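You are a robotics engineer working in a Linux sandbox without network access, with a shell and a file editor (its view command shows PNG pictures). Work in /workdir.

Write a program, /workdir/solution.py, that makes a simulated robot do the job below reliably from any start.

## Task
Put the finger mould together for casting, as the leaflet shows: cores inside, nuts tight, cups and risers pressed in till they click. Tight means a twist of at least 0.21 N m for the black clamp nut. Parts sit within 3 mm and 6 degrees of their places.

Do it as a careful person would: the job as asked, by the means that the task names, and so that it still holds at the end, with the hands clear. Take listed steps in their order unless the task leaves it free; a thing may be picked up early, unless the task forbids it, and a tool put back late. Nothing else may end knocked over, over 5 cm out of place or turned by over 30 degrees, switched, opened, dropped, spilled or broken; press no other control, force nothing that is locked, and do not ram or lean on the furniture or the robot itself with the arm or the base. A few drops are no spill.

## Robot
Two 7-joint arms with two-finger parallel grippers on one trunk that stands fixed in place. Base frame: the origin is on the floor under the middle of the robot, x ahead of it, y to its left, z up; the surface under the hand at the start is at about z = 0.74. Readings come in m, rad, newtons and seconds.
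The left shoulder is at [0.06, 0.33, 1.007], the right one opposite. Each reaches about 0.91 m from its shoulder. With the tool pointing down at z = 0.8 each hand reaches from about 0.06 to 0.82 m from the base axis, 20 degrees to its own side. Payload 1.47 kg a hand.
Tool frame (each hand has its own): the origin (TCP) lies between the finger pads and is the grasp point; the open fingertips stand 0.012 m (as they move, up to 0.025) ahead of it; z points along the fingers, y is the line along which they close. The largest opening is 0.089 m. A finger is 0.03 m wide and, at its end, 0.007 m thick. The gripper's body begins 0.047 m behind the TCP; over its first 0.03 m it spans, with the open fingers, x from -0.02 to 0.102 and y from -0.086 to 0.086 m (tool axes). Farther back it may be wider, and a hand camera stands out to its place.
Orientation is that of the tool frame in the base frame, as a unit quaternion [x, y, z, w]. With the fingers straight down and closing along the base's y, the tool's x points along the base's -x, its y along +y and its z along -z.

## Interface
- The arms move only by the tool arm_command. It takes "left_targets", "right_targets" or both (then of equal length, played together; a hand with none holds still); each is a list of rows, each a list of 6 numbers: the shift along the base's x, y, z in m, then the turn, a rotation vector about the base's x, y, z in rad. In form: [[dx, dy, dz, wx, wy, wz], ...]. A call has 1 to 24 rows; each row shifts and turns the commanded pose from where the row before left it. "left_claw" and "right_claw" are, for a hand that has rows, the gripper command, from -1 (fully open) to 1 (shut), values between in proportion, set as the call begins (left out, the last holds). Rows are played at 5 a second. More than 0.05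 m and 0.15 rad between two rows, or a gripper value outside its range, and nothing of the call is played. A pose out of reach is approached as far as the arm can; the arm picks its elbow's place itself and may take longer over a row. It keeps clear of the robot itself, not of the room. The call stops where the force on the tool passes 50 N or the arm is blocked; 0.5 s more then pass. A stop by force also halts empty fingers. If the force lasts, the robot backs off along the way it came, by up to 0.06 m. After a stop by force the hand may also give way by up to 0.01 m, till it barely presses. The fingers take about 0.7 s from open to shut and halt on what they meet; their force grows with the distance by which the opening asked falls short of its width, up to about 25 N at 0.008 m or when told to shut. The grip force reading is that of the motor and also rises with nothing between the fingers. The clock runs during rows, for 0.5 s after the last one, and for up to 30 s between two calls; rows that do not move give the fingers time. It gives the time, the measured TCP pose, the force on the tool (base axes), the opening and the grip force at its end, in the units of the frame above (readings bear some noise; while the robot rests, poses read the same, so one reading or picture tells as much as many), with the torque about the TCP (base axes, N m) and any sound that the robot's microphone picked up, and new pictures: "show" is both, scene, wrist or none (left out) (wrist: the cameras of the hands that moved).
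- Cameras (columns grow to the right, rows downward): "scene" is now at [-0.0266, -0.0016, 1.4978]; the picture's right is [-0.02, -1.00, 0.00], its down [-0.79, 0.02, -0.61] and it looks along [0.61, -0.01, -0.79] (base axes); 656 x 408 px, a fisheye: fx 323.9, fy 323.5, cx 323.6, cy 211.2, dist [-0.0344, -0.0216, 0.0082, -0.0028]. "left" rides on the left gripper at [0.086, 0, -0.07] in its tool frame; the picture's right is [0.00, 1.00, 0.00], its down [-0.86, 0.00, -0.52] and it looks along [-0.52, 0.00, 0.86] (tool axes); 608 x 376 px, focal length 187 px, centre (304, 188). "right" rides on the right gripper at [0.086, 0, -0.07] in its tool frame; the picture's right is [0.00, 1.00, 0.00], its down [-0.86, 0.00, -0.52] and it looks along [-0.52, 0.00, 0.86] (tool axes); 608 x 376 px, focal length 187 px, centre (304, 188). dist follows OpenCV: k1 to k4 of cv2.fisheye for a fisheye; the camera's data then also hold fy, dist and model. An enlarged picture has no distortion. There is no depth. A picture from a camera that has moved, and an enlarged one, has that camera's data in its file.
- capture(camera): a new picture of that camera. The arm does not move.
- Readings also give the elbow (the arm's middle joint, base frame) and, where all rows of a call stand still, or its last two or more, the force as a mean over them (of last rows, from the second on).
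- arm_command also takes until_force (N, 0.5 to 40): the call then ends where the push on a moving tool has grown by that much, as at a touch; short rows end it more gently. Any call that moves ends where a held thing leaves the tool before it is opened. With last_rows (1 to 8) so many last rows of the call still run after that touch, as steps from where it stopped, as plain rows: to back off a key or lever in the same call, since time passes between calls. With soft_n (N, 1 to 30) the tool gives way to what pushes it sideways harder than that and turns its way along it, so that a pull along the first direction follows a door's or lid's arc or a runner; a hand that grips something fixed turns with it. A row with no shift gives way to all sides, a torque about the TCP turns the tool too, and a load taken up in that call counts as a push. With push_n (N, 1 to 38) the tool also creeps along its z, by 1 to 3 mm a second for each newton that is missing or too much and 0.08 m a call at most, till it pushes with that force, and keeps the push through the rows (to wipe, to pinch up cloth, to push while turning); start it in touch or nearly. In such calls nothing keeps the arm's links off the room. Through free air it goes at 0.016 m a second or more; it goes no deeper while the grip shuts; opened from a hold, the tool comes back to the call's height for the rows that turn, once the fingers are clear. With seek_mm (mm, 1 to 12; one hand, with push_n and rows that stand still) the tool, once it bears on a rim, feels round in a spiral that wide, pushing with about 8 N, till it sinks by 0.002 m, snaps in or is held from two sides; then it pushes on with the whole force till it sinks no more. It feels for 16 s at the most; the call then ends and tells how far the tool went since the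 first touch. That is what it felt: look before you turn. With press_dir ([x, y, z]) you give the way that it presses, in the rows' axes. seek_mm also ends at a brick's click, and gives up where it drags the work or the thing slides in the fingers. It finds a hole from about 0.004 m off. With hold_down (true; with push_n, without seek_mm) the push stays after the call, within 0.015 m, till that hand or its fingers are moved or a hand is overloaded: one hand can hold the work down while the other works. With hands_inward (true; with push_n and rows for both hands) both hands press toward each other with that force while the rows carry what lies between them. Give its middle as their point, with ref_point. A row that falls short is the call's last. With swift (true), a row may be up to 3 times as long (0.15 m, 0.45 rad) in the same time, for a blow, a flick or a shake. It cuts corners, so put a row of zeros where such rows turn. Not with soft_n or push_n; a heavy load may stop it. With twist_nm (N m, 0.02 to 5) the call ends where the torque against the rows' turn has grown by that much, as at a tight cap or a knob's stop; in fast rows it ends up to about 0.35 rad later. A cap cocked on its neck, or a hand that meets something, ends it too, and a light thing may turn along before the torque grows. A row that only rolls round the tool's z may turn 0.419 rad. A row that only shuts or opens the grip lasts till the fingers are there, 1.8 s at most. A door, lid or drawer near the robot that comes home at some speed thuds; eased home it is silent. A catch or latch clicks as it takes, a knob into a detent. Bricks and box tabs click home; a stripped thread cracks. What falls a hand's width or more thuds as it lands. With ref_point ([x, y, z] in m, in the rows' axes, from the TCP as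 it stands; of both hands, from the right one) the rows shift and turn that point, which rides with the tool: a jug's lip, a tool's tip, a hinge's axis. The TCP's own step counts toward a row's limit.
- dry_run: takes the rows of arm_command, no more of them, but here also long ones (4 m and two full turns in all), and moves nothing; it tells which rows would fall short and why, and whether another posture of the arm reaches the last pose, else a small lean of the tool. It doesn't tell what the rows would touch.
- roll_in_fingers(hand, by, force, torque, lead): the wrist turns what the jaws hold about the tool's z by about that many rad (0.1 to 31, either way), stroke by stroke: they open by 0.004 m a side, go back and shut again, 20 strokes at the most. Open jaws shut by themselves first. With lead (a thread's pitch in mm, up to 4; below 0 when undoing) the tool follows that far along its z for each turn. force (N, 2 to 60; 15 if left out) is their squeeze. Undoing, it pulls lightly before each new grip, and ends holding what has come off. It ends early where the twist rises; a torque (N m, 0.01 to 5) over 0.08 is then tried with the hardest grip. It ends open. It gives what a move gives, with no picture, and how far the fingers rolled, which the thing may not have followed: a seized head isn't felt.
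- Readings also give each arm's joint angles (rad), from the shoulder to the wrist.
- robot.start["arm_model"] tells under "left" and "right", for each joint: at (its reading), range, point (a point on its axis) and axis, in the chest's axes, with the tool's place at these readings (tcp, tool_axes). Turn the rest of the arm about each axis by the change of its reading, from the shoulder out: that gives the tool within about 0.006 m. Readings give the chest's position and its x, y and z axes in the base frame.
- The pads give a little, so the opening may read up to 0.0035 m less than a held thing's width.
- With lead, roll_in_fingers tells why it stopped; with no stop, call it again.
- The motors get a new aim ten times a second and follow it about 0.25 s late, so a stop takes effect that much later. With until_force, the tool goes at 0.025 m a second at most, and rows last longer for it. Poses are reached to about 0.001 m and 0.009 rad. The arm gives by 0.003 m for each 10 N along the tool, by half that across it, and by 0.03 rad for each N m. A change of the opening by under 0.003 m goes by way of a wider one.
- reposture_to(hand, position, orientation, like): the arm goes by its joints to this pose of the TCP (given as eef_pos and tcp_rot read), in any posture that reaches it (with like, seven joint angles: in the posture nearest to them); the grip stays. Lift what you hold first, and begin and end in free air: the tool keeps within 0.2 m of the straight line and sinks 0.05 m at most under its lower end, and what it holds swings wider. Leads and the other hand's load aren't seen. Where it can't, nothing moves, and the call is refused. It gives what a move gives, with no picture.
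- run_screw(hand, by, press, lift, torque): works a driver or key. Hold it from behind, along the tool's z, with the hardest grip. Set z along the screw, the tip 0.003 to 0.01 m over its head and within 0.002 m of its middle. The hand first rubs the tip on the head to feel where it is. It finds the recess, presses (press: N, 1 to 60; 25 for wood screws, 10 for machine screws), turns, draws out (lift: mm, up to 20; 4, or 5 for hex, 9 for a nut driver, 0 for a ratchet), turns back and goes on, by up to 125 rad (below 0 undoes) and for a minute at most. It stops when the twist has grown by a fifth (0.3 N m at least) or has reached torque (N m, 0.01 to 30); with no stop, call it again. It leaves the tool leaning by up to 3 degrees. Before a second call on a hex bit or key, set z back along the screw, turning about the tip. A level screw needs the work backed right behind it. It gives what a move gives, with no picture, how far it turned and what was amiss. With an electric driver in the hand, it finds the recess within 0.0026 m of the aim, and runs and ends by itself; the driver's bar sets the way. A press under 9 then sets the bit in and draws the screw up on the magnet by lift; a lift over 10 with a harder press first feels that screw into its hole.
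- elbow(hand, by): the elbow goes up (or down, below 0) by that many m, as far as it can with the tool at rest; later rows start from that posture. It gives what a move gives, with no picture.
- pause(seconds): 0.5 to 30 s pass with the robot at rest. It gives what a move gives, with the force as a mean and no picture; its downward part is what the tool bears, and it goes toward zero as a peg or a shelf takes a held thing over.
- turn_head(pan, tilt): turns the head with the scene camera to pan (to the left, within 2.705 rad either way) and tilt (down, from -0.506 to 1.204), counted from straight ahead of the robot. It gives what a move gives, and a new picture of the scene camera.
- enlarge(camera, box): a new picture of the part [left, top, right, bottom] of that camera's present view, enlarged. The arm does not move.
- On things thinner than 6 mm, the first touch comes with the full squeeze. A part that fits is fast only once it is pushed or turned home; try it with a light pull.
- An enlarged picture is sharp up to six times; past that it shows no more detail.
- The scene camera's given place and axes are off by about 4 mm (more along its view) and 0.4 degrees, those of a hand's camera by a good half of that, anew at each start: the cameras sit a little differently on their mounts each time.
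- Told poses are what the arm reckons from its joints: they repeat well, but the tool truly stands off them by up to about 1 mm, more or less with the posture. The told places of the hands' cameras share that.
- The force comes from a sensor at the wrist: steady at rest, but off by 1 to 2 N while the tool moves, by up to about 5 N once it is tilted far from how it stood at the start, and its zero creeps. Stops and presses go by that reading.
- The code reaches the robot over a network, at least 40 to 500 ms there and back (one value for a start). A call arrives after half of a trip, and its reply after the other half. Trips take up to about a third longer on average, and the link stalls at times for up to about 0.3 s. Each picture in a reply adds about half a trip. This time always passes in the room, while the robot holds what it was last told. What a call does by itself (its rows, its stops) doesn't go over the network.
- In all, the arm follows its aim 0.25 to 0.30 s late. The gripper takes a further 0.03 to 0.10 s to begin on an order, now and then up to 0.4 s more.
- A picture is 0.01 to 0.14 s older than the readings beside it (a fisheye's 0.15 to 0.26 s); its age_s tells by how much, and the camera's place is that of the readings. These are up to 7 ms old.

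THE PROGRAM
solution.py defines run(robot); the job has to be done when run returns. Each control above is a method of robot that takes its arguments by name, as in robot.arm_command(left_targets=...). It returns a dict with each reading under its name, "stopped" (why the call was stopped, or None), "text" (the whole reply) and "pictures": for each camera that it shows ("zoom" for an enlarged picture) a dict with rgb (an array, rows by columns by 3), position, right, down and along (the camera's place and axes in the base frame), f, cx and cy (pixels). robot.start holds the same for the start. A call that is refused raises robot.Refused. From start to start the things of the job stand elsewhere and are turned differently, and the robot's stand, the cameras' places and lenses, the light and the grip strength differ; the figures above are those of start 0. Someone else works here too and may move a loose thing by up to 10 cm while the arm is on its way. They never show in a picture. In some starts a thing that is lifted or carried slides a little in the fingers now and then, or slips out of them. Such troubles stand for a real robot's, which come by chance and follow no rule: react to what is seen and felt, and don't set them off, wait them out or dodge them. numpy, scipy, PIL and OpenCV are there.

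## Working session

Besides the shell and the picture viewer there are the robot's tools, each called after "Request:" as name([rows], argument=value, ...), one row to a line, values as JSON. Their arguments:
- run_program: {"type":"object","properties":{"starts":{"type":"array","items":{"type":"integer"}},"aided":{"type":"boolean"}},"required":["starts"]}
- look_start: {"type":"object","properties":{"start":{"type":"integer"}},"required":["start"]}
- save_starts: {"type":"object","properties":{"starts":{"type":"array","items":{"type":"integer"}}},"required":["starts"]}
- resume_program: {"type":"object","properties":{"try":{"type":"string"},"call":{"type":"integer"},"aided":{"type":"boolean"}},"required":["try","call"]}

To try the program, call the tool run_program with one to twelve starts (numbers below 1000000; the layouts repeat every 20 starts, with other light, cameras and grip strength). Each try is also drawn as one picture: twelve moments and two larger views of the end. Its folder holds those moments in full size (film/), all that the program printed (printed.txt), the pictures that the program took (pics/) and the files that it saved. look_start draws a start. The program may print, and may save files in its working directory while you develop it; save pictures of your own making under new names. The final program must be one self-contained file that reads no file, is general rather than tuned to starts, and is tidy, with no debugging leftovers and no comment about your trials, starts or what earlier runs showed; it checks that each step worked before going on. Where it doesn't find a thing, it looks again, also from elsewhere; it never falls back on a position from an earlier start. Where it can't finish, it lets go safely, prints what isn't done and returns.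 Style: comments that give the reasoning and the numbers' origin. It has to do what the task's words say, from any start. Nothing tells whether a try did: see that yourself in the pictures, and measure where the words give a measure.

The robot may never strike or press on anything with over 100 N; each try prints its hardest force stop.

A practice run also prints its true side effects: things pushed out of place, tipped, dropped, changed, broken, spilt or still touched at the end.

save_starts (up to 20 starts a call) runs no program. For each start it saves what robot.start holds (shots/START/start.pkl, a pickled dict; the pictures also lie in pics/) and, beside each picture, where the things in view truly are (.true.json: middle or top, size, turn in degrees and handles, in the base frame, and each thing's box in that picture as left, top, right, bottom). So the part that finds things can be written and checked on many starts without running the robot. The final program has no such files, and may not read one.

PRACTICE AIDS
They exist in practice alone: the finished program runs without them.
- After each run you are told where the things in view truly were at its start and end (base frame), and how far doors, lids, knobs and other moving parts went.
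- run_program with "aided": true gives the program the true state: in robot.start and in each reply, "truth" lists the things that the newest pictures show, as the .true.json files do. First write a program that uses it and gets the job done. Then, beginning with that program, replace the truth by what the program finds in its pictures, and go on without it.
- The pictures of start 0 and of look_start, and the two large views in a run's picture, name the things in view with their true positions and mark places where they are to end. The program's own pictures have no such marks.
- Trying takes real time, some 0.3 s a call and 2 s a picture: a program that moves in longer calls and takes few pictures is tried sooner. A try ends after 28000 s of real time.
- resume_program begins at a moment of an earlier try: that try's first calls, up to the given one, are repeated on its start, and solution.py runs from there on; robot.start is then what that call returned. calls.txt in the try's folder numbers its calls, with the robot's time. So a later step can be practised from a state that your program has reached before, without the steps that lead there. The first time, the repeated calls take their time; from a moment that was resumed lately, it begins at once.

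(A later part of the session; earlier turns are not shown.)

```bash
cd /workdir; cat src/d_find.py
```

```text
# ---------------------------------------------------------------------------
# Finding the things on the table.
# ---------------------------------------------------------------------------

def mosaic(views, low, high, grain=0.55 * MM):
    """Pictures from one eye, joined into a view that looks straight down on a part of the table."""
    def lens(f, centre):
        return np.array([[f, 0, centre[0]], [0, f, centre[1]], [0, 0, 1]])

    eye = views[0].eye
    size = np.round((np.subtract(high, low))[::-1] / grain).astype(int)
    f, centre = (eye[2] - TABLE) / grain, (high - eye[:2])[::-1] / grain
    total = np.zeros((size[1], size[0], 4), np.float32)
    for view in views:
        H = lens(view.f, view.centre) @ view.frame[:3, :3].T @ np.array([-EY, -EX, -EZ]) @ np.linalg.inv(lens(f, centre))
        across, down = (np.minimum(np.arange(n), np.arange(n)[::-1]).clip(0, 60) ** 2 for n in view.size)
        feather = np.outer(down, across).astype(np.float32)[..., None]
        total += cv2.warpPerspective(np.dstack([view.rgb * feather, feather]), H, tuple(size),
                                     flags=cv2.INTER_LINEAR | cv2.WARP_INVERSE_MAP)
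    plain = np.median(views[0].rgb, (0, 1)).astype(np.float32)
    rgb = ((total[..., :3] + plain) / (total[..., 3:] + 1)).astype(np.uint8)
    return View(dict(rgb=rgb, f=f, cx=centre[0] + 0.5, cy=centre[1] + 0.5, position=eye,
                     right=-EY, down=-EX, along=-EZ), blinds=views[0].blinds)


def paints(rgb):
    """Masks of the parts' colours. Ratios hold in any light; colour casts move them by about 0.1."""
    r, g, b = np.moveaxis(np.log(cv2.blur(rgb, (3, 3)).astype(np.float32) + 8), 2, 0)
    dark = np.maximum(r, b) < np.percentile(g[::4, ::4], 70) - 0.55
    masks = {"red": (r - g > 0.5) & (g - b < 0.3), "orange": (r - b > 0.7) & (g - b > 0.25),
             "blue": (b - r > 0.45) & (b - g > 0.12), "black": dark & (np.abs(r - b) < 0.3),
             "grey": ~dark & (np.abs(r - b) < 0.35), "dark": dark}
    return {name: mask.astype(np.uint8) for name, mask in masks.items()}


# The tilts (degrees) at which a part can rest on a level: where two of its rims touch it, or a face.
TILTS = {DOWEL: (0, 90), RISER: (0, 90, 180), CUP: (0, 68.3, 180), NUT: (0, 90, 47, 180), CORE: (0, 90, 180, 270)}


def bottom(shape, T):
    rims = np.vstack([shape.hoops[:, :3]] + [solid.corners for solid in shape.solids if isinstance(solid, Prism)])
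    return carry(T, rims)[:, 2].min()


def resting(shape, tilt=0.0):
    """The shape tipped by tilt (degrees) about its y, with its middle over the origin, lying on z = 0."""
    T = pose(R=turn(EY * np.radians(tilt)))
    return shifted(T, (-carry(T, shape.middle)[0], 0, -bottom(shape, T)))


def levelled(shape, T):
    """T, tipped about the part's middle into the nearest of its TILTS."""
    side = EX if shape is CORE else unit(T[2, :3] * [1, 1, 0])
    ups = [T[:3, :3] @ (np.sin(tilt) * side + np.cos(tilt) * EZ) for tilt in np.radians(TILTS.get(shape, (0,)) + (180,) * (shape is DOWEL))]
    return turned(T, between(max(ups, key=lambda up: up[2]), EZ), carry(T, shape.middle))


def spun(T, count, span=2 * np.pi, first=0.0):
    return [flat(0, 0, 0, first + span * k / count) @ T for k in range(count)]


def ways_to_lie(shape):
    """The poses to look for, in groups. The tilts are those at which two rims of a part touch the table."""
    if shape is RACK:
        return [spun(np.eye(4), 33, 1.32, -0.64)]
    if shape in (PLATE, ORANGE, GREY, BLOCK):
        return [spun(np.eye(4), 60, np.pi)]
    tilts = TILTS.get(shape, (0,))
    lying = [spun(resting(shape, tilt), *((18, np.pi) if shape is DOWEL else (30,))) for tilt in tilts if tilt % 180]
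    return [[resting(shape, tilt) for tilt in tilts if not tilt % 180]] + lying


def settle(thing, views, others=(), reach=3 * MM):
    """Fit a thing that rests on something level. A core rests on anything, at any slant."""
    if thing.shape is CORE:
        return fit(CORE, thing.pose, views, 0.01, 0.15, reach, others=others)
    upright = thing.pose[2, 2] > 0.99
    return fit(thing.shape, thing.pose, views, (0.02, 0.02, 0.0005 if upright else 0.0015),
               (0.004, 0.004, 0.3) if upright else (0.04, 0.04, 0.3), reach, others=others)


def grounded(thing, eye, others):
    """A fit leaves height and tilt a little off. A part that nearly rests on a level is made to rest on it."""
    if thing.shape is CORE:
        return thing
    T = levelled(thing.shape, thing.pose)
    rise = Terrain([other for other in others if other.shape is not CORE]).under(thing.middle) - bottom(thing.shape, T)
    if gap(T, thing.pose)[1] > 0.1 or abs(rise) > 2.5 * MM:
        return thing
    return Thing(thing.shape, slid(T, thing.middle, eye, rise), thing.score)


def best(things):
    return max(things, key=lambda thing: thing.score)


def core_poses(head, tip, eye, slack):
    """Poses of a core whose ends are seen from the eye in line with these two points."""
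    poses = []
    for head_height in TABLE + np.arange(0, 76, 3) * MM:
        for tip_height in TABLE + np.arange(0, 140, 3) * MM:
            a, b = (eye + (p - eye) * (z - eye[2]) / (p[2] - eye[2]) for p, z in ((head, head_height), (tip, tip_height)))
            if abs(np.linalg.norm(b - a) - CORE_LENGTH) < slack:
                y = unit(b - a)
                x = unit(np.cross(y, EZ + 1e-6 * EX))
                poses.append(pose((a + b) / 2, np.array([x, y, np.cross(x, y)]).T))
    return poses


def rolled(T):
    return [T @ pose(R=turn(EY * k * np.pi / 2)) for k in range(4)]


class Search:
    """Slides outlines over a mosaic and counts how many of their points meet an edge of the right slant."""
    SLANTS = 12

    def __init__(self, view):
        self.view, self.paints = view, paints(view.rgb)
        du, dv = view.slopes
        uu, uv, vv = (np.einsum("ijk,ijk->ij", a, b) for a, b in ((du, du), (du, dv), (dv, dv)))
        self.edges = np.zeros((self.SLANTS, *uu.shape), np.uint8)
        for k in range(self.SLANTS):
            c, s = (float(v) for v in heading(k * np.pi / self.SLANTS)[:2])
            across = np.maximum(uu * c * c + 2 * uv * c * s + vv * s * s, 0)
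            strength = np.maximum(np.sqrt(across) - 1.5 * np.sqrt(np.maximum(uu + vv - across, 0)), 0)
            strength *= strength > 0.4 * cv2.dilate(strength, np.ones((9, 9)))
            self.edges[k] = 255 * strength ** 2 / (strength ** 2 + float(1.5 * view.faint) ** 2)
        for blind in view.blinds:
            self.claim(blind, True)

    def claim(self, thing, whole):
        """What one thing explains can't count for another: its edges, or all that it covers."""
        used = np.zeros(self.edges.shape[1:], np.uint8)
        for solid in thing.shape.solids if whole else ():
            corners = self.view.project(carry(thing.pose, solid.corners)).clip(-1e4, 1e4)
            cv2.fillConvexPoly(used, cv2.convexHull(corners.astype(np.int32)), 1)
        for mask in self.paints.values():
            mask[used > 0] = 0
        points, tangents, _ = self.view.edges(thing.shape, thing.pose)
        dashes = self.view.project(points[:, None] + tangents[:, None] * thing.shape.step * np.array([[-0.5], [0.5]]))
        cv2.polylines(used, dashes.round().astype(np.int32), False, 1, 5)
        self.edges[:, used > 0] = 0

    def scores(self, maps, shape, T, places):
        """The match of the shape at T, shifted to each of these places, which lie on one level."""
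        view, centre = self.view, places.mean(0)
        points, tangents, weight = shape.outline(carry(inverse(T), view.eye - centre))
        points, tangents = carry(T, points) + centre, tangents @ T[:3, :3].T
        pick = np.flatnonzero(view.holds(view.project(points), -300))
        pick = pick[::max(1, len(pick) // 45)]
        if len(pick) < 10:
            return np.zeros(len(places))
        uv = view.project(points[pick])
        along = view.project(points[pick] + MM * tangents[pick]) - uv
        slant = np.round(np.arctan2(along[:, 0], -along[:, 1]) * self.SLANTS / np.pi) % self.SLANTS
        # Looking straight down, a shift over the table is a shift in the picture, scaled by the height.
        scale = np.float32(view.f / (points[pick, 2] - view.eye[2]))
        u, v = (np.outer(np.float32(places[:, 1 - k] - centre[1 - k]), scale) + np.float32(uv[:, k]) for k in (0, 1))
        v = v.clip(0, int(view.size[1]) - 1) + np.float32(slant * view.size[1])
        return cv2.remap(maps, u, v, cv2.INTER_NEAREST) @ np.float32(weight[pick] / weight[pick].sum()) / 127 - 1

    def candidates(self, shape, floor, count):
        """The likeliest poses of a shape, count for each way to lie; floor gives the ground's height at points."""
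        view, big = self.view, shape.radius > 0.05
        # Big shapes are tried in coarser steps. Where edges are dense any outline meets some,
        # so the local mean is taken off.
        step, spread = (7, 11) if big else (3, 5)
        wide = (cv2.dilate(edges, np.ones((spread, spread))) for edges in self.edges)
        maps = np.vstack([cv2.addWeighted(w, 0.5, cv2.blur(w, (31, 31)), -0.3, 127) for w in wide])
        likely = self.paints[shape.paint] if shape.paint else np.ones_like(self.paints["grey"])
        likely = cv2.dilate(likely, np.ones((13, 13)))
        if not big:
            likely *= cv2.blur(self.edges.max(0), (61, 61)) > 10
        uv = np.argwhere(likely[::step, ::step])[:, ::-1] * step
        uv = uv[view.holds(uv, 35)]
        places = view.on_plane(uv, TABLE + min(shape.middle[2], 0.02))
        places[:, 2] = floor(places)
        found = []
        for poses in ways_to_lie(shape):
            # An outline changes with the angle of view, so it is drawn anew for each patch of the table.
            width = 0.6 if big else 0.33 if len(poses) > 2 else 0.1
            patches = np.floor(places[:, :2] / (view.eye[2] - TABLE) / width) @ [1, 100]
            patches += 1e4 * np.round(places[:, 2] / (3 * MM))
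            top, which = np.zeros(len(places)), np.zeros(len(places), int)
            for patch in np.unique(patches):
                near = np.flatnonzero(patches == patch)[:32000]
                table = np.array([self.scores(maps, shape, T, places[near]) for T in poses])
                top[near], which[near] = table.max(0), table.argmax(0)
            for _ in range(count):
                if top.max(initial=0) > 0.2:
                    k = top.argmax()
                    found.append(Thing(shape, shifted(poses[which[k]], places[k]), top[k]))
                    top[np.linalg.norm(places - places[k], axis=1) < 0.015] = 0
        return found

    def large(self, shape, height=0.0):
        """The one thing of this shape, standing so high over the table, or None."""
        view, level = self.view, TABLE + height
        guesses = [guess.pose for guess in self.candidates(shape, lambda places: level, 3)]
        if shape in (ORANGE, GREY):
            guesses += [T @ flat(0, 0, 0, np.pi) for T in guesses]
        # The head camera's height is some mm off, which shows in a big thing's size: its height is left
        # free in the fit, and it is then slid along the line of sight to the level where it must be.
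        fits = [fit(shape, T, [view], (0.02, 0.02, 0.005), (0.008, 0.008, 0.3), 5 * MM) for T in guesses]
        if not fits or best(fits).score < 0.45:
            return None
        thing = best(fits)
        self.claim(thing, False)
        return Thing(shape, flat(*view.on_plane(view.project(thing.pose[None, :3, 3]), level)[0], yaw_of(thing.pose)), thing.score)

    def leaflet(self, beyond):
        """The card's foot is the straight step from table to white, 0.42 m long, behind x = beyond."""
        light = np.log(cv2.blur(self.view.rgb.mean(2).astype(np.float32), (3, 3)) + 8)
        x, along = np.meshgrid(beyond + np.arange(0, 0.3, 0.002), np.arange(-0.5, 0.7, 0.004), indexing="ij")
        found = []
        for yaw in np.arange(-0.4, 0.4, 0.008):
            feet = x[..., None] * EX + TABLE * EZ + along[..., None] * heading(yaw + np.pi / 2)
            inside, outside = (self.view.project(feet + by * MM * heading(yaw)) for by in (3, -7))
            step = np.clip(lookup(light, inside) - lookup(light, outside), -0.12, 0.12) * self.view.holds(outside)
            step = ndimage.uniform_filter1d(step, 105, axis=1, mode="constant")
            k = np.unravel_index(step.argmax(), step.shape)
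            found.append(Thing(LEAFLET, flat(*feet[k] - 2 * MM * heading(yaw), yaw), step[k] / 0.12))
        if best(found).score < 0.4:
            return None
        self.claim(best(found), True)
        return best(found)

    def small(self, wanted, bases, refuted):
        """Parts on the table or on the bases; wanted tells how many of each shape. Like ones compete for a place."""
        view, floor, fits = self.view, Terrain(bases).under, []
        for shape, count in wanted.items():
            guesses = self.candidates(shape, floor, count + 4) if count else []
            guesses += [Thing(shape, base.pose @ pose(np.array(seat) * MM), 0.55) for base in bases
                        for seat in SEATS.get((base.shape, shape), ())]
            for guess in guesses:
                thing = settle(guess, [view], bases, 2 * MM)
                # A rim has two edges, and a fit may lock on the wrong one: it is begun from all sides.
                for side in (EX, -EX, EY, -EY) if thing.score < 0.8 else ():
                    again = settle(Thing(shape, shifted(guess.pose, 1.5 * MM * side)), [view], bases, 1.5 * MM)
                    thing = best([thing, again])
                body = view.project(carry(thing.pose, shape.body))[None]
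                painted = lookup(self.paints[shape.paint] | self.paints["blue"], body).mean()
                # Any two parallel edges look like a lying part, so that takes more evidence than a standing one.
                thing.score = (thing.score + min(guess.score, 0.7)) / 2 * min(1, painted / 0.6)
                thing.score -= 0.08 * (thing.pose[2, 2] < 0.9)
                fits.append(grounded(thing, view.eye, bases))

        def rank(thing):
            return 0.15 * sum(other.shape is thing.shape and not self.apart(thing, other) for other in refuted) - thing.score

        found = []
        for thing in sorted(fits, key=rank):
            alike = [other for other in found if other.shape is thing.shape]
            if thing.score > 0.42 and len(alike) < wanted[thing.shape] and all(self.apart(thing, other) for other in found):
                found.append(thing)
                self.claim(thing, True)
        return found

    def apart(self, a, b):
        """Whether two small things show at different places of the picture."""
        seen = self.view.on_plane(self.view.project(np.array([a.middle, b.middle])), TABLE)
        return np.linalg.norm(seen[0] - seen[1]) > 0.8 * (a.shape.high[0] + b.shape.high[0])

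    def blue_bars(self):
        """The two ends (head first) of each straight blue bar. Bars that touch are told apart by their lines."""
        blue = self.paints["blue"]
        self.edges[:, cv2.dilate(blue, disc(3)) > 0] = 0
        thin = np.uint8(blue > cv2.dilate(cv2.erode(blue, np.ones((55, 55))), np.ones((95, 95))))[::2, ::2]
        count, patches = cv2.connectedComponents(cv2.dilate(thin, disc(1)))
        bars, chance = [], np.random.default_rng(0)
        for patch in np.flatnonzero(np.bincount(patches[thin > 0], minlength=count) > 300):
            points = self.view.on_plane(2.0 * np.argwhere((patches == patch) & (thin > 0))[:, ::-1], TABLE + 0.015)
            while len(points) > 300 and len(bars) < 8:
                a, b = points[chance.integers(len(points), size=(2, 400))]
                aside = np.cross(points[::max(1, len(points) // 800)] - a[:, None], unit(b - a + 1e-9)[:, None])[..., 2]
                k = np.argmax(np.sum(np.abs(aside) < 0.006, 1))
                middle, way = a[k], unit(b[k] - a[k])
                for _ in range(3):
                    own = np.abs(np.cross(points - middle, way)[:, 2]) < 0.014
                    middle = points[own].mean(0)
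                    way = np.linalg.svd(points[own] - middle, full_matrices=False)[2][0]
                along = (points[own] - middle) @ way
                if np.sum(along < along.min() + 0.02) < np.sum(along > along.max() - 0.02):
                    along, way = -along, -way
                bars.append((middle + way * (along.min() + 3 * MM), middle + way * (along.max() - MM)))
                points = points[~own]
        return bars

    def cores(self, bars, count, things):
        """A bar's place along the line of sight is taken as the lowest at which it clears the other things."""
        found, floor = [], Terrain(things).under
        for head, tip in bars:
            if any(thing.shape is CORE and np.linalg.norm(thing.middle - (head + tip) / 2) < 0.025 for thing in things):
                continue
            poses = core_poses(head, tip, self.view.eye, 6 * MM)
            if poses:
                spine = np.array([carry(T, np.outer(np.linspace(-0.06, 0.06, 25), EY)) for T in poses])
                sunk = np.max(floor(spine) + 4 * MM - spine[..., 2], 1)
                T = poses[np.argmin(spine[..., 2].mean(1) + 5 * np.maximum(sunk, 0))]
                found.append(best([fit(CORE, R, [self.view], (0.01, 0.01, 0.002), 0.04, 4 * MM) for R in rolled(T)]))
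        return sorted([core for core in found if core.score > 0.3], key=lambda core: -core.score)[:count]

    def clutter(self, rack):
        """Boxes over the big dark patches beyond the rack: the pump and its like, up to 0.13 m tall."""
        self.claim(rack, True)
        dark = cv2.morphologyEx(cv2.morphologyEx(self.paints["dark"], cv2.MORPH_CLOSE, disc(6)), cv2.MORPH_OPEN, np.ones((35, 35)))
        boxes = []
        for u, v, width, height, _ in cv2.connectedComponentsWithStats(dark)[2][1:]:
            near, far = self.view.on_plane(np.array([[u, v + height], [u + width, v]]), TABLE)
            if near[0] > rack.middle[0] and near[1] < rack.middle[1] - 0.11:
                x, y, _ = (far - near) / MM
                solid = box((0, max(x, 150)), (min(y, -300), 0), (0, 130))
                boxes.append(Thing(Shape("clutter", [solid], step=50), pose(near)))
        return boxes
```

```bash
cd /workdir; cat src/e_arm.py
```

```text
# ---------------------------------------------------------------------------
# The arms.
# ---------------------------------------------------------------------------

DOWN = np.diag([-1.0, 1.0, -1.0])
OPEN = 0.0888
SHOULDERS = {"left": np.array([0.06, 0.33, 1.007]), "right": np.array([0.06, -0.33, 1.007])}
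# Link sizes, from the joint axes in robot.start["arm_model"].
UPPER_ARM, FOREARM, FOREARM_KINK, WRIST_BACK, WRIST_SIDE = 0.2977, 0.3512, 0.2225, 0.2468, 0.076
# The force reading wanders by 1 to 2 N each way in a move, so 5 N is the lightest sure touch.
TOUCH = 5


class Mishap(Exception):
    """A step didn't go as meant. It is tried again from what is then seen."""


def ahead(opening):
    """How far the fingertips stand ahead of the TCP: the fingers swing on links."""
    return np.interp(opening, [0, 0.011, 0.027, 0.044, 0.067, 0.089], [0.0245, 0.0251, 0.0251, 0.0239, 0.0197, 0.0124])


def upright(p, yaw):
    """A tool pose with the fingers straight down and the camera on the side given by yaw."""
    return pose(p, turn(EZ * (yaw + np.pi)) @ DOWN)


@lru_cache(None)
def gripper(shut, opened):
    """Points on the gripper (tool frame) as it goes between two openings, and the room to leave under each."""
    def strip(a, b, xs, room, step):
        line = np.linspace(a, b, int(np.linalg.norm(np.subtract(b, a)) / step) + 2)
        return [(x, side * y, z, room) for y, z in line for x in xs for side in (1, -1)]

    w, tip = opened / 2 / MM, ahead(shut) / MM
    rows = strip((shut / 2 / MM, tip), (w + 7, tip), np.linspace(-15.5, 15.5, 7), 0.7, 4)
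    for y in (w, w + 7):
        rows += strip((y, tip - 3), (y, tip - 40), (-15.5, 15.5), 0.7, 6)
    rows += strip((w + 13.5, tip - 8.5), (w + 34, tip - 60), (-8, 8), 0.7, 6)
    rows += strip((w + 34, tip - 60), (54 + 0.72 * w, -41 - 0.44 * w), (-12, 12), 4, 6)
    rows += strip((0, -47), (51, -47), (-20, 0, 18, 37), 5, 12) + strip((0, -62), (17, -62), (55, 70, 89, 108), 5, 12)
    rows += strip((51, -47), (51, -165), (-24, 38), 8, 20) + strip((0, -105), (17, -105), (108,), 5, 12)
    # The wrist stands out to a side that changes with the posture, so it counts as a disc.
    rows += [(*115 * heading(a)[:2], -250, 15) for a in np.arange(24) * np.pi / 12]
    rows = np.array(rows) * MM
    return rows[:, :3], rows[:, 3]


class Jaws:
    """The edges of the fully open fingers that their own camera sees. They tell how it sits on its mount."""
    LINES = np.array([[(-11, 44.4, 10.45), (12, 44.4, 10.45)], [(-14.86, 44.4, 8), (-14.86, 44.4, -22)],
                      [(15.25, 51.4, 9), (15.25, 51.4, -4)], [(13, 47.5, 12.15), (13, 50.3, 12.15)],
                      [(7, 58.47, 1), (7, 58.47, -20)]]) * MM

    def __init__(self):
        ends = np.vstack([self.LINES, self.LINES * [1, -1, 1]])
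        self.points = np.vstack([np.linspace(a, b, 12) for a, b in ends])
        self.tangents = np.repeat(unit(ends[:, 1] - ends[:, 0]), 12, 0)
        self.middle, self.radius = self.points.mean(0), 0.05

    def outline(self, eye):
        return self.points, self.tangents, np.ones(len(self.points))


class Posture:
    """How an arm with its elbow at the top holds each of some tool poses."""

    def __init__(self, shoulder, tools):
        p, x, z = tools[..., :3, 3], tools[..., :3, 0], tools[..., :3, 2]
        forearm = unit((p - shoulder) * [1, 1, 0])
        for _ in range(10):
            self.side = unit(forearm - z * dot(forearm, z))
            span = p - WRIST_BACK * z - WRIST_SIDE * self.side - shoulder
            length, self.out = np.sqrt(dot(span, span)), unit(span * [1, 1, 0])
            fold = np.arccos(np.clip((length ** 2 + FOREARM ** 2 - UPPER_ARM ** 2) / (2 * length * FOREARM), -1, 1))
            pitch = np.arcsin(span[..., 2:] / length) - fold - FOREARM_KINK
            forearm = self.out * np.cos(pitch) + EZ * np.sin(pitch)
        under = self.out * np.sin(pitch) - EZ * np.cos(pitch)
        self.span = length[..., 0]
        self.swivel = np.arctan2(dot(z, np.cross(forearm, under)), dot(z, under))[..., 0]
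        self.bend = np.arccos(np.clip(dot(forearm, z), -1, 1))[..., 0]
        self.roll = -np.arctan2(dot(np.cross(self.side, x), z), dot(self.side, x))[..., 0]

    @property
    def strain(self):
        """A cost that grows toward the stretched arm (0.649 m), the last joint's ends and the straight wrist."""
        roll, swivel = np.abs(self.roll), np.abs(self.swivel)
        cost = (40 * np.maximum(self.span - 0.6, 0) + 30 * np.maximum(0.3 - self.span, 0) + 0.1 * roll
                + 1.5 * np.maximum(roll - 1.8, 0) + 4 * np.maximum(0.6 - self.bend, 0) + 2 * np.maximum(swivel - 1.2, 0))
        return np.where((self.span < 0.64) & (self.span > 0.19) & (roll < 2.6) & (self.bend > 0.35) & (swivel < 1.9), cost, np.inf)


def blend(A, B, share):
    return shifted(turned(A, share * rotvec(B[:3, :3] @ A[:3, :3].T)), share * (B[:3, 3] - A[:3, 3]))


def steps(A, B, step):
    """Even rows from A to B."""
    count = int(np.ceil(max(gap(A, B)[0] / step, gap(A, B)[1] / 0.1, 0.5)))
    return [blend(A, B, (k + 1) / count) for k in range(count)]


def paced(way):
    """Rows along a way, at nine tenths of the longest row allowed, with a soft start and end."""
    effort = np.r_[0, np.cumsum([max(d / 0.045, a / 0.135, 1e-9) for d, a in map(gap, way, way[1:])])]
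    if effort[-1] < 0.15:
        return [way[-1]]
    count = int(np.ceil(effort[-1])) + 2
    speed = np.minimum(3, np.minimum(np.arange(1, count + 1), np.arange(count, 0, -1)))
    marks = np.interp(np.cumsum(speed) / speed.sum() * effort[-1], effort, np.arange(len(way)))
    return [blend(way[int(k)], way[min(int(k) + 1, len(way) - 1)], k % 1) for k in marks]


class Load:
    """What a hand holds: the part's shape, the grip that was meant, and the tool's pose G in the part's frame."""

    def __init__(self, shape, grip, G):
        self.shape, self.grip, self.G = shape, grip, G


class Hand:
    def __init__(self, robot, name, state):
        self.robot, self.name, self.state = robot, name, state
        self.shoulder, self.load, self.sounds = SHOULDERS[name], None, ""
        # Rows are steps of the commanded pose, which no reading tells; it is reckoned here.
        self.aim = self.pose
        self.rest = upright((0.22, 0.72 * np.sign(self.shoulder[1]), 1.05), 0)
        # The camera in the tool frame: as the robot tells it (a running mean), and as it truly sits.
        self.told, self.sightings = inverse(self.pose) @ View(state["pictures"][name]).told, 1
        self.camera = self.told

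    def read(self, key):
        return np.array(self.state[f"{self.name}_{key}"])

    @property
    def pose(self):
        return pose(self.read("eef_pos"), Rotation.from_quat(self.read("tcp_rot")).as_matrix())

    @property
    def opening(self):
        return float(self.read("opening"))

    def call(self, control, **arguments):
        reply = getattr(self.robot, control)(**arguments)
        self.state.update(reply)
        self.sounds += str(reply.get("heard") or "")
        return reply

    def rows(self, chain):
        return {f"{self.name}_targets": [[*map(float, B[:3, 3] - A[:3, 3]), *map(float, rotvec(B[:3, :3] @ A[:3, :3].T))]
                                         for A, B in zip(chain, chain[1:])]}

    def play(self, poses, opening=None, **feel):
        """Go through these poses. A stop is a mishap, unless the call is one that feels for something."""
        claw = {} if opening is None else {f"{self.name}_claw": float(np.clip(1 - 2 * opening / OPEN, -1, 1))}
        for first in range(0, len(poses), 24):
            chain = [self.aim, *poses[first:first + 24]]
            reply = self.call("arm_command", **self.rows(chain), **claw, **feel)
            self.aim, claw = chain[-1], {}
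            if reply["stopped"] or "push_n" in feel:
                self.aim = self.pose
                break
            # The joints stick by up to 1 mm, at random; only a share of what is read is drift of the reckoning.
            self.aim = blend(self.aim, self.pose, 0.35 if gap(self.aim, self.pose)[0] < 4 * MM else 1)
        if self.load and self.opening < 0.55 * self.load.grip.width:
            name, self.load = self.load.shape.name, None
            raise Mishap(f"the {name} has left the fingers")
        if reply["stopped"] and not feel:
            raise Mishap(f"the {self.name} hand was stopped: {reply['stopped']}")
        return reply

    def go(self, T, opening=None):
        self.play(paced([self.aim, T]), opening)

    def claw(self, opening):
        self.play([self.aim], opening)

    def lift(self, height):
        """Straight up; slowly over the first 12 mm, where the fingers or their load are still among things."""
        clear = shifted(self.aim, min(height, 12 * MM) * EZ)
        self.play(steps(self.aim, clear, 4 * MM) + paced([clear, shifted(self.aim, height * EZ)]))

    def sweep(self, A, B, count=60):
        """Poses from A to B that pass the shoulder at a distance and turn the last joint within its range."""
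        s = np.linspace(0, 1, count)[:, None]
        rolls = Posture(self.shoulder, np.array([A, B])).roll
        if A is self.aim:
            now = self.read("joint angles")[6] * np.sign(self.shoulder[1])
            rolls[0] = now + wrap(rolls[0] - now)
        tools = np.tile(np.eye(4), (count, 1, 1))
        p = A[:3, 3] + s * (B[:3, 3] - A[:3, 3])
        out = (p - self.shoulder) * [1, 1, 0]
        radius = np.sqrt(dot(out, out))
        tools[:, :3, 3] = p + unit(out) * np.maximum(min(0.35, radius[0, 0], radius[-1, 0]) - radius, 0)
        z = tools[:, :3, 2] = unit(A[:3, 2] + s * (B[:3, 2] - A[:3, 2]))
        side, roll = Posture(self.shoulder, tools).side, rolls[0] + s * (rolls[1] - rolls[0])
        x = tools[:, :3, 0] = side * np.cos(roll) - np.cross(z, side) * np.sin(roll)
        tools[:, :3, 1] = np.cross(z, x)
        return tools

    def lack(self, tools, terrain, clear):
        """How much higher each tool pose must be for the hand and its load to clear the terrain by that much."""
        widths = [self.load.grip.width] if self.load else [0.0, OPEN / 2, OPEN]
        points = [gripper(width, width)[0] for width in widths]
        points += [carry(inverse(self.load.G), self.load.shape.skin)] if self.load else []
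        points = carry_each(tools, np.vstack(points))
        return np.max(terrain.under(points, -1) + clear - points[..., 2], 1)

    def above(self, T, height, terrain):
        """The pose over T by that height, or by as much more as clears the terrain."""
        return shifted(T, max(height, self.lack(T[None], terrain, 10 * MM)[0]) * EZ)

    def travel(self, T, terrain, opening=None):
        """To T, 25 mm clear of all things (10 mm on a short way), and no higher: what slips out shouldn't fall far."""
        way = self.sweep(self.aim, T)
        short = gap(self.aim, T)[0] < 0.03 and gap(self.aim, T)[1] < 0.3
        need = way[:, 2, 3] + self.lack(way, terrain, 10 * MM if short else 25 * MM)
        along = np.cumsum([0] + [d + 0.1 * a for d, a in map(gap, way, way[1:])])
        ramps = need - 0.6 * np.maximum(np.abs(along[:, None] - along) - 0.04, 0)
        way[:, 2, 3] = np.maximum(way[:, 2, 3], ramps.max(1))
        self.play(paced([self.aim, way[0]]) + paced(way) + paced([way[-1], T]), opening)
        for again in (True, False):
            distance, angle = gap(self.pose, T)
            if distance < 4 * MM and angle < 0.03:
                return
            if again and distance < 0.05:
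                self.raise_elbow()
                self.go(T)
        raise Mishap(f"the {self.name} hand fell short of its aim")

    def park(self, terrain):
        """Out of the other hand's way, and out of the head camera's view of the table."""
        if gap(self.pose, self.rest)[0] > 0.02:
            self.travel(self.rest, terrain, None if self.load else OPEN)

    def raise_elbow(self, beyond=0.0):
        """The elbow drifts as the arm works, but poses are planned with it at the top."""
        out = Posture(self.shoulder, self.pose).out
        if abs(np.cross(out, self.read("elbow") - self.shoulder)[2]) > beyond:
            self.call("elbow", hand=self.name, by=0.2)

    def reaches(self, stops):
        """Whether the arm itself says that it can go through these poses."""
        chain = [self.aim]
        for T in stops:
            chain += [T] if gap(chain[-1], T)[1] < 0.01 else list(self.sweep(chain[-1], T, 9)[1:])
        try:
            return "fall short" not in self.robot.dry_run(**self.rows(chain))["text"]
        except self.robot.Refused:
            return False

    def look(self, points, margin=8):
        """An enlarged view (six times at the most) that takes in these points."""
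        q = carry(inverse(self.pose @ self.camera), points)
        half = np.array([304, 188])
        uv = half + 187 * q[:, :2] / np.maximum(q[:, 2:], 0.01)
        low, high = np.clip([uv.min(0) - margin, uv.max(0) + margin], 0, 2 * half)
        reach = half * np.clip(np.max((high - low) / half / 2), 1 / 6, 1)
        middle = np.clip((low + high) / 2, reach, 2 * half - reach)
        reply = self.call("enlarge", camera=self.name, box=[int(v) for v in (*(middle - reach), *(middle + reach))])
        view = View(reply["pictures"]["zoom"])
        # The camera's told pose is finer than the tool's reading, so the tool's pose is taken from it.
        self.sightings += 1
        self.told = blend(self.told, inverse(self.pose) @ view.told, 1 / self.sightings)
        view.tool = view.told @ inverse(self.told)
        view.frame = view.tool @ self.camera
        tip = pose((0, self.opening / 2, ahead(self.opening)))
        view.blinds = [Thing(FINGER, view.tool @ tip), Thing(FINGER, view.tool @ flat(0, 0, 0, np.pi) @ tip), Thing(PALM, view.tool)]
        return view

    def calibrate(self):
        """Find the camera's true pose from the open fingers. Returns whether they were seen well."""
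        jaws = Thing(Jaws(), self.pose)
        view = self.look(carry(self.pose, jaws.shape.points), 20)
        view.blinds, jaws.pose = [], view.tool
        for reach in (6 * MM, 2 * MM):
            jaws = fit(jaws.shape, jaws.pose, [view], 0.004, 0.006, reach, pivot=self.camera[:3, 3], prior=view.tool)
        if jaws.score > 0.7:
            self.camera = inverse(jaws.pose) @ view.frame
        return jaws.score > 0.7
```

```bash
cd /workdir; cat src/f_plan.py
```

```text
# ---------------------------------------------------------------------------
# Planning: which hand takes a part, how, and whether it must be set down and
# taken anew on the way. Hands always come and go straight up and down.
# ---------------------------------------------------------------------------

# Room beside the part for each finger as it comes, and as it lets go.
SLACK_TO_TAKE, SLACK_TO_LEAVE = 4 * MM, 3 * MM
# Beyond this the wrist comes down to the table.
MOST_TILT = np.radians(51)
# Costs: of a grasp that only keeps each of the MARGINS, and of setting a part down to take it anew.
CROWDING, REGRASP = np.array([6, 2.5, 1, 0.3, 0]), 6


class Grip:
    """A way to hold a part: the middle of the fingertips (mm), the way the fingers point and the line on which
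    they close, in the part's frame. With a final grip the part can be put into the mould."""

    def __init__(self, tip, way, closing, width, cost=0.0, final=True):
        self.width, self.cost, self.final = width * MM, cost, final
        self.G = pose(np.array(tip) * MM - way * ahead(self.width), np.array([np.cross(closing, way), closing, way]).T)


def round_grips(width, most, table):
    """Grips across a round part. Each row has the angle between the fingers and the axis, how far the pads' one
    corner reaches past the axis, the height of their lowest corner, and the cost. The pads are 31 mm wide.
    Up to the angle most, a grip will do for putting the part in; a nut can only be spun about the tool's axis."""
    grips = []
    for angle, past, low, cost in table:
        sine, cosine = np.sin(np.radians(angle)), np.cos(np.radians(angle))
        tip = (15.5 * abs(cosine) - past, 0, low + 15.5 * sine)
        grips += [Grip(tip, -np.array([sine, 0, cosine]), side * EY, width, cost, angle <= most) for side in (1, -1)]
    return grips


def core_grips():
    # Only the head stands out of the mould. It is best held with the camera over the core's length.
    grips = []
    for (pitch, y), side in product([(0, -60), (0, -51), (0.2, -59), (-0.2, -61), (0.42, -58), (-0.42, -62)], (1, -1)):
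        cost = 1.5 * (side < 0) + 2 * abs(pitch) + 0.5 * (y > -55)
        grips.append(Grip((0, y, 4 + 3 * abs(pitch)), turn(EX * pitch) @ -EZ, side * EX, 16, cost))
    # Any way up, it can be moved by three of its ribs.
    for y, side in product((-19, 4, 26), (1, -1)):
        for way, closing, width in ((EZ, EX, 12.4), (-EZ, EX, 12.4), (EX, EZ, 10), (-EX, EZ, 10)):
            grips.append(Grip(3 * way + y * EY, way, side * closing, width, 0.3 + abs(y + 19) / 40, False))
    # To roll it, a corner of the head is held end to end, just short of the neck (4.9 mm from the axis).
    for angle, side in product(np.radians([45, -45, 135, -135]), (1, -1)):
        out = turn(EY * angle) @ EZ
        tip = 6.2 * out - 58 * EY + 3 * out * [1, 0, -1]
        grips.append(Grip(tip, -out, side * EY, 16, 1 + 3 * (out[2] < 0), False))
    return grips


# Standing parts are held by their upper end, which stays out of the mould. Lying ones are held at a slant with a
# corner of the pads, so that the hand leans about as far to take them as to set them upright. Past 90 degrees
# the grips are for a part that stands on its head.
EARS = [Grip((85 * side, 0, 2), -EZ, side * EY, 38) for side in (1, -1)]
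GRIPS = {
    ORANGE: EARS, GREY: EARS, CORE: core_grips(),
    DOWEL: round_grips(10, 40, [(0, 15.5, 21, 0), (20, 21, 20, 0.3), (35, 17.4, 19, 0.6), (40, 3.9, 9, 1),
                                (90, 3.9, 2.5, 1), (90, 3.9, 18, 2)]),
    WASHER: round_grips(28, 15, [(0, 15.5, 1.5, 0), (0, 25, 1.5, 1.5), (15, 23, 1.3, 1)]),
    NUT: round_grips(29.6, 0, [(0, 15.5, 8, 0), (20, 20, 5, 0.5), (42, 12, 1.5, 1), (90, 8, -2.5, 1), (138, 12, -2.3, 1)]),
    CUP: round_grips(26.9, 35, [(0, 15.5, 22, 0), (20, 21, 19, 0.3), (35, 12, 14, 0.5), (68, 9, 14, 1), (68, 9, 2, 2), (135, 12, 13.5, 1)]),
    RISER: round_grips(12.9, 43, [(0, 15.5, 26, 0), (20, 21, 24, 0.3), (35, 17.4, 22, 0.6), (43, 5.3, 12, 1),
                                  (90, 5.3, 10, 1), (90, 5.3, -8, 2), (90, 5.3, 26, 2), (137, 5.3, 8, 2)])}


def twins(shape):
    """The turns after which a part looks the same."""
    turns = spun(np.eye(4), {ORANGE: 1, GREY: 1, CORE: 1, NUT: 8}.get(shape, 24))
    ends = [np.eye(4)] + [turned(np.eye(4), EX * np.pi, shape.middle)] * (shape is DOWEL)
    return np.array([end @ T for end in ends for T in turns])


def ways_to_rest(shape):
    """Poses in which a part may be left on the table, each with three in which it may be let go for that:
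    a core or a cup that leans a little settles by itself, which spares the hand some tilt."""
    ways = []
    for tilt in TILTS.get(shape, (0,))[:4 if shape is CORE else 2]:
        leans = (0, 14, -14) if shape is CORE else (0, 10, 21) if tilt and shape is CUP else (0, 0, 0)
        count = 12 if tilt or shape in (CORE, ORANGE, GREY) else 1
        ways += zip(*(spun(resting(shape, tilt + lean), count) for lean in leans))
    return np.array(ways)


def crowding(tools, grip, slack, terrain):
    """The cost of the room that the gripper has at each of these poses; infinite where it has none."""
    points, room = gripper(grip.width, grip.width + 2 * slack)
    points = carry_each(np.float32(tools), np.float32(points))
    cost, left = np.full(len(tools), np.inf), np.arange(len(tools))
    for level in range(len(MARGINS)):
        left = left[np.all(points[left, :, 2] - room > terrain.under(points[left], level), 1)]
        cost[left] = CROWDING[level]
    return cost


class Move:
    """A hand with a grip on a part at pose T, and the cost of all that is then still to do."""

    def __init__(self, cost, hand, grip, T, final=False):
        self.cost, self.hand, self.grip, self.T, self.final = cost, hand, grip, T, final
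        self.tool = T @ grip.G


class Planner:
    """The cheapest chain of grips that takes a part to the goal; with no goal, to any free place (of those given)."""

    def __init__(self, shape, goal, terrain, spots, shunned):
        self.shape, self.goal, self.terrain, self.spots, self.shunned = shape, goal, terrain, spots, shunned
        self.grips, self.widened = GRIPS[shape], False
        # For each hand and grip: the cost from holding the part so, where it goes next, and whether that is the goal.
        size = len(SHOULDERS), len(self.grips)
        self.cost, self.next, self.final = np.full(size, np.inf), np.zeros((*size, 4, 4)), np.zeros(size, bool)
        if goal is not None:
            costs, poses = self.rate((goal @ twins(shape))[None], SLACK_TO_LEAVE, 2.5)
            self.cost, self.next = np.where([grip.final for grip in self.grips], costs[0], np.inf), poses[0]
            self.final[:] = True

    def rate(self, poses, slack, tilt_cost):
        """For each row of a part's poses, each hand and each grip: the least cost in the row, and its pose."""
        costs = np.full((*poses.shape[:2], len(SHOULDERS), len(self.grips)), np.inf)
        for g, grip in enumerate(self.grips):
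            tools = poses @ grip.G
            tilt = np.arccos(np.clip(-tools[..., 2, 2], -1, 1))
            # With one finger much lower than the other, the lower one meets the ground first.
            fair = (tilt < MOST_TILT) & (np.abs(tools[..., 2, 1]) < 0.47)
            tools = tools[fair]
            cost = crowding(tools, grip, slack, self.terrain) + tilt_cost * (tilt[fair] / (np.pi / 4)) ** 2
            for h, (name, shoulder) in enumerate(SHOULDERS.items()):
                total = cost + Posture(shoulder, tools).strain
                for hand, T, penalty in self.shunned:
                    near = (np.linalg.norm(tools[:, :3, 3] - T[:3, 3], axis=1) < 0.012) & (np.sum(tools[:, :3, :3] * T[:3, :3], (1, 2)) > 2.9)
                    total[near & (hand == name)] += penalty
                costs[fair, h, g] = total
        return costs.min(1), poses[np.arange(len(poses))[:, None, None], costs.argmin(1)]

    def widen(self):
        """Add the chains that lead over free places of the table, with up to three changes of grip."""
        self.widened, shape = True, self.shape
        ways = ways_to_rest(shape)
        leaving = np.array([pose(spot) @ ways for spot in self.spots()]).reshape(-1, 3, 4, 4)
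        under = self.terrain.under(carry_each(leaving[:, 0], shape.skin[::max(1, len(shape.skin) // 150)]), -1)
        leaving = leaving[np.ptp(under, axis=1) < 0.3 * MM]
        if not len(leaving):
            return
        stops, turns = leaving[:, 0], twins(shape)
        take = self.rate(stops[:, None] @ turns, SLACK_TO_TAKE, 1.5)[0] + [grip.cost for grip in self.grips]
        leaving = leaving if shape in (CORE, CUP) else leaving[:, :1]
        put, poses = self.rate((leaving[:, :, None] @ turns).reshape(len(stops), -1, 4, 4), SLACK_TO_LEAVE, 1.5)
        # Pegs stand on feet of 5 to 7 mm.
        put += REGRASP + 3 * (shape in (DOWEL, CUP, RISER)) * (stops[:, 2, 2, None, None] > 0.9)
        for _ in range(3):
            onward = (take + (0 if self.goal is None else self.cost)).min((1, 2))
            total = put + onward[:, None, None]
            better = total.min(0) < self.cost
            self.next[better] = np.take_along_axis(poses, total.argmin(0)[None, ..., None, None], 0)[0][better]
            self.cost[better], self.final[better] = total.min(0)[better], False

    def take(self, T):
        """How to take the part that lies at T."""
        costs, poses = self.rate((T @ twins(self.shape))[None], SLACK_TO_TAKE, 1.5)
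        costs = costs[0] + [grip.cost for grip in self.grips]
        if not self.widened and (costs + self.cost).min() > REGRASP + costs.min():
            self.widen()
        h, g = np.unravel_index((costs + self.cost).argmin(), costs.shape)
        return Move((costs + self.cost)[h, g], list(SHOULDERS)[h], self.grips[g], poses[0, h, g])

    def put(self, hand, grip):
        """Where a part that is held so should go."""
        h, g = list(SHOULDERS).index(hand), self.grips.index(grip)
        if not self.widened and self.cost[h, g] > REGRASP:
            self.widen()
        return Move(self.cost[h, g], hand, grip, self.next[h, g], self.final[h, g])
```

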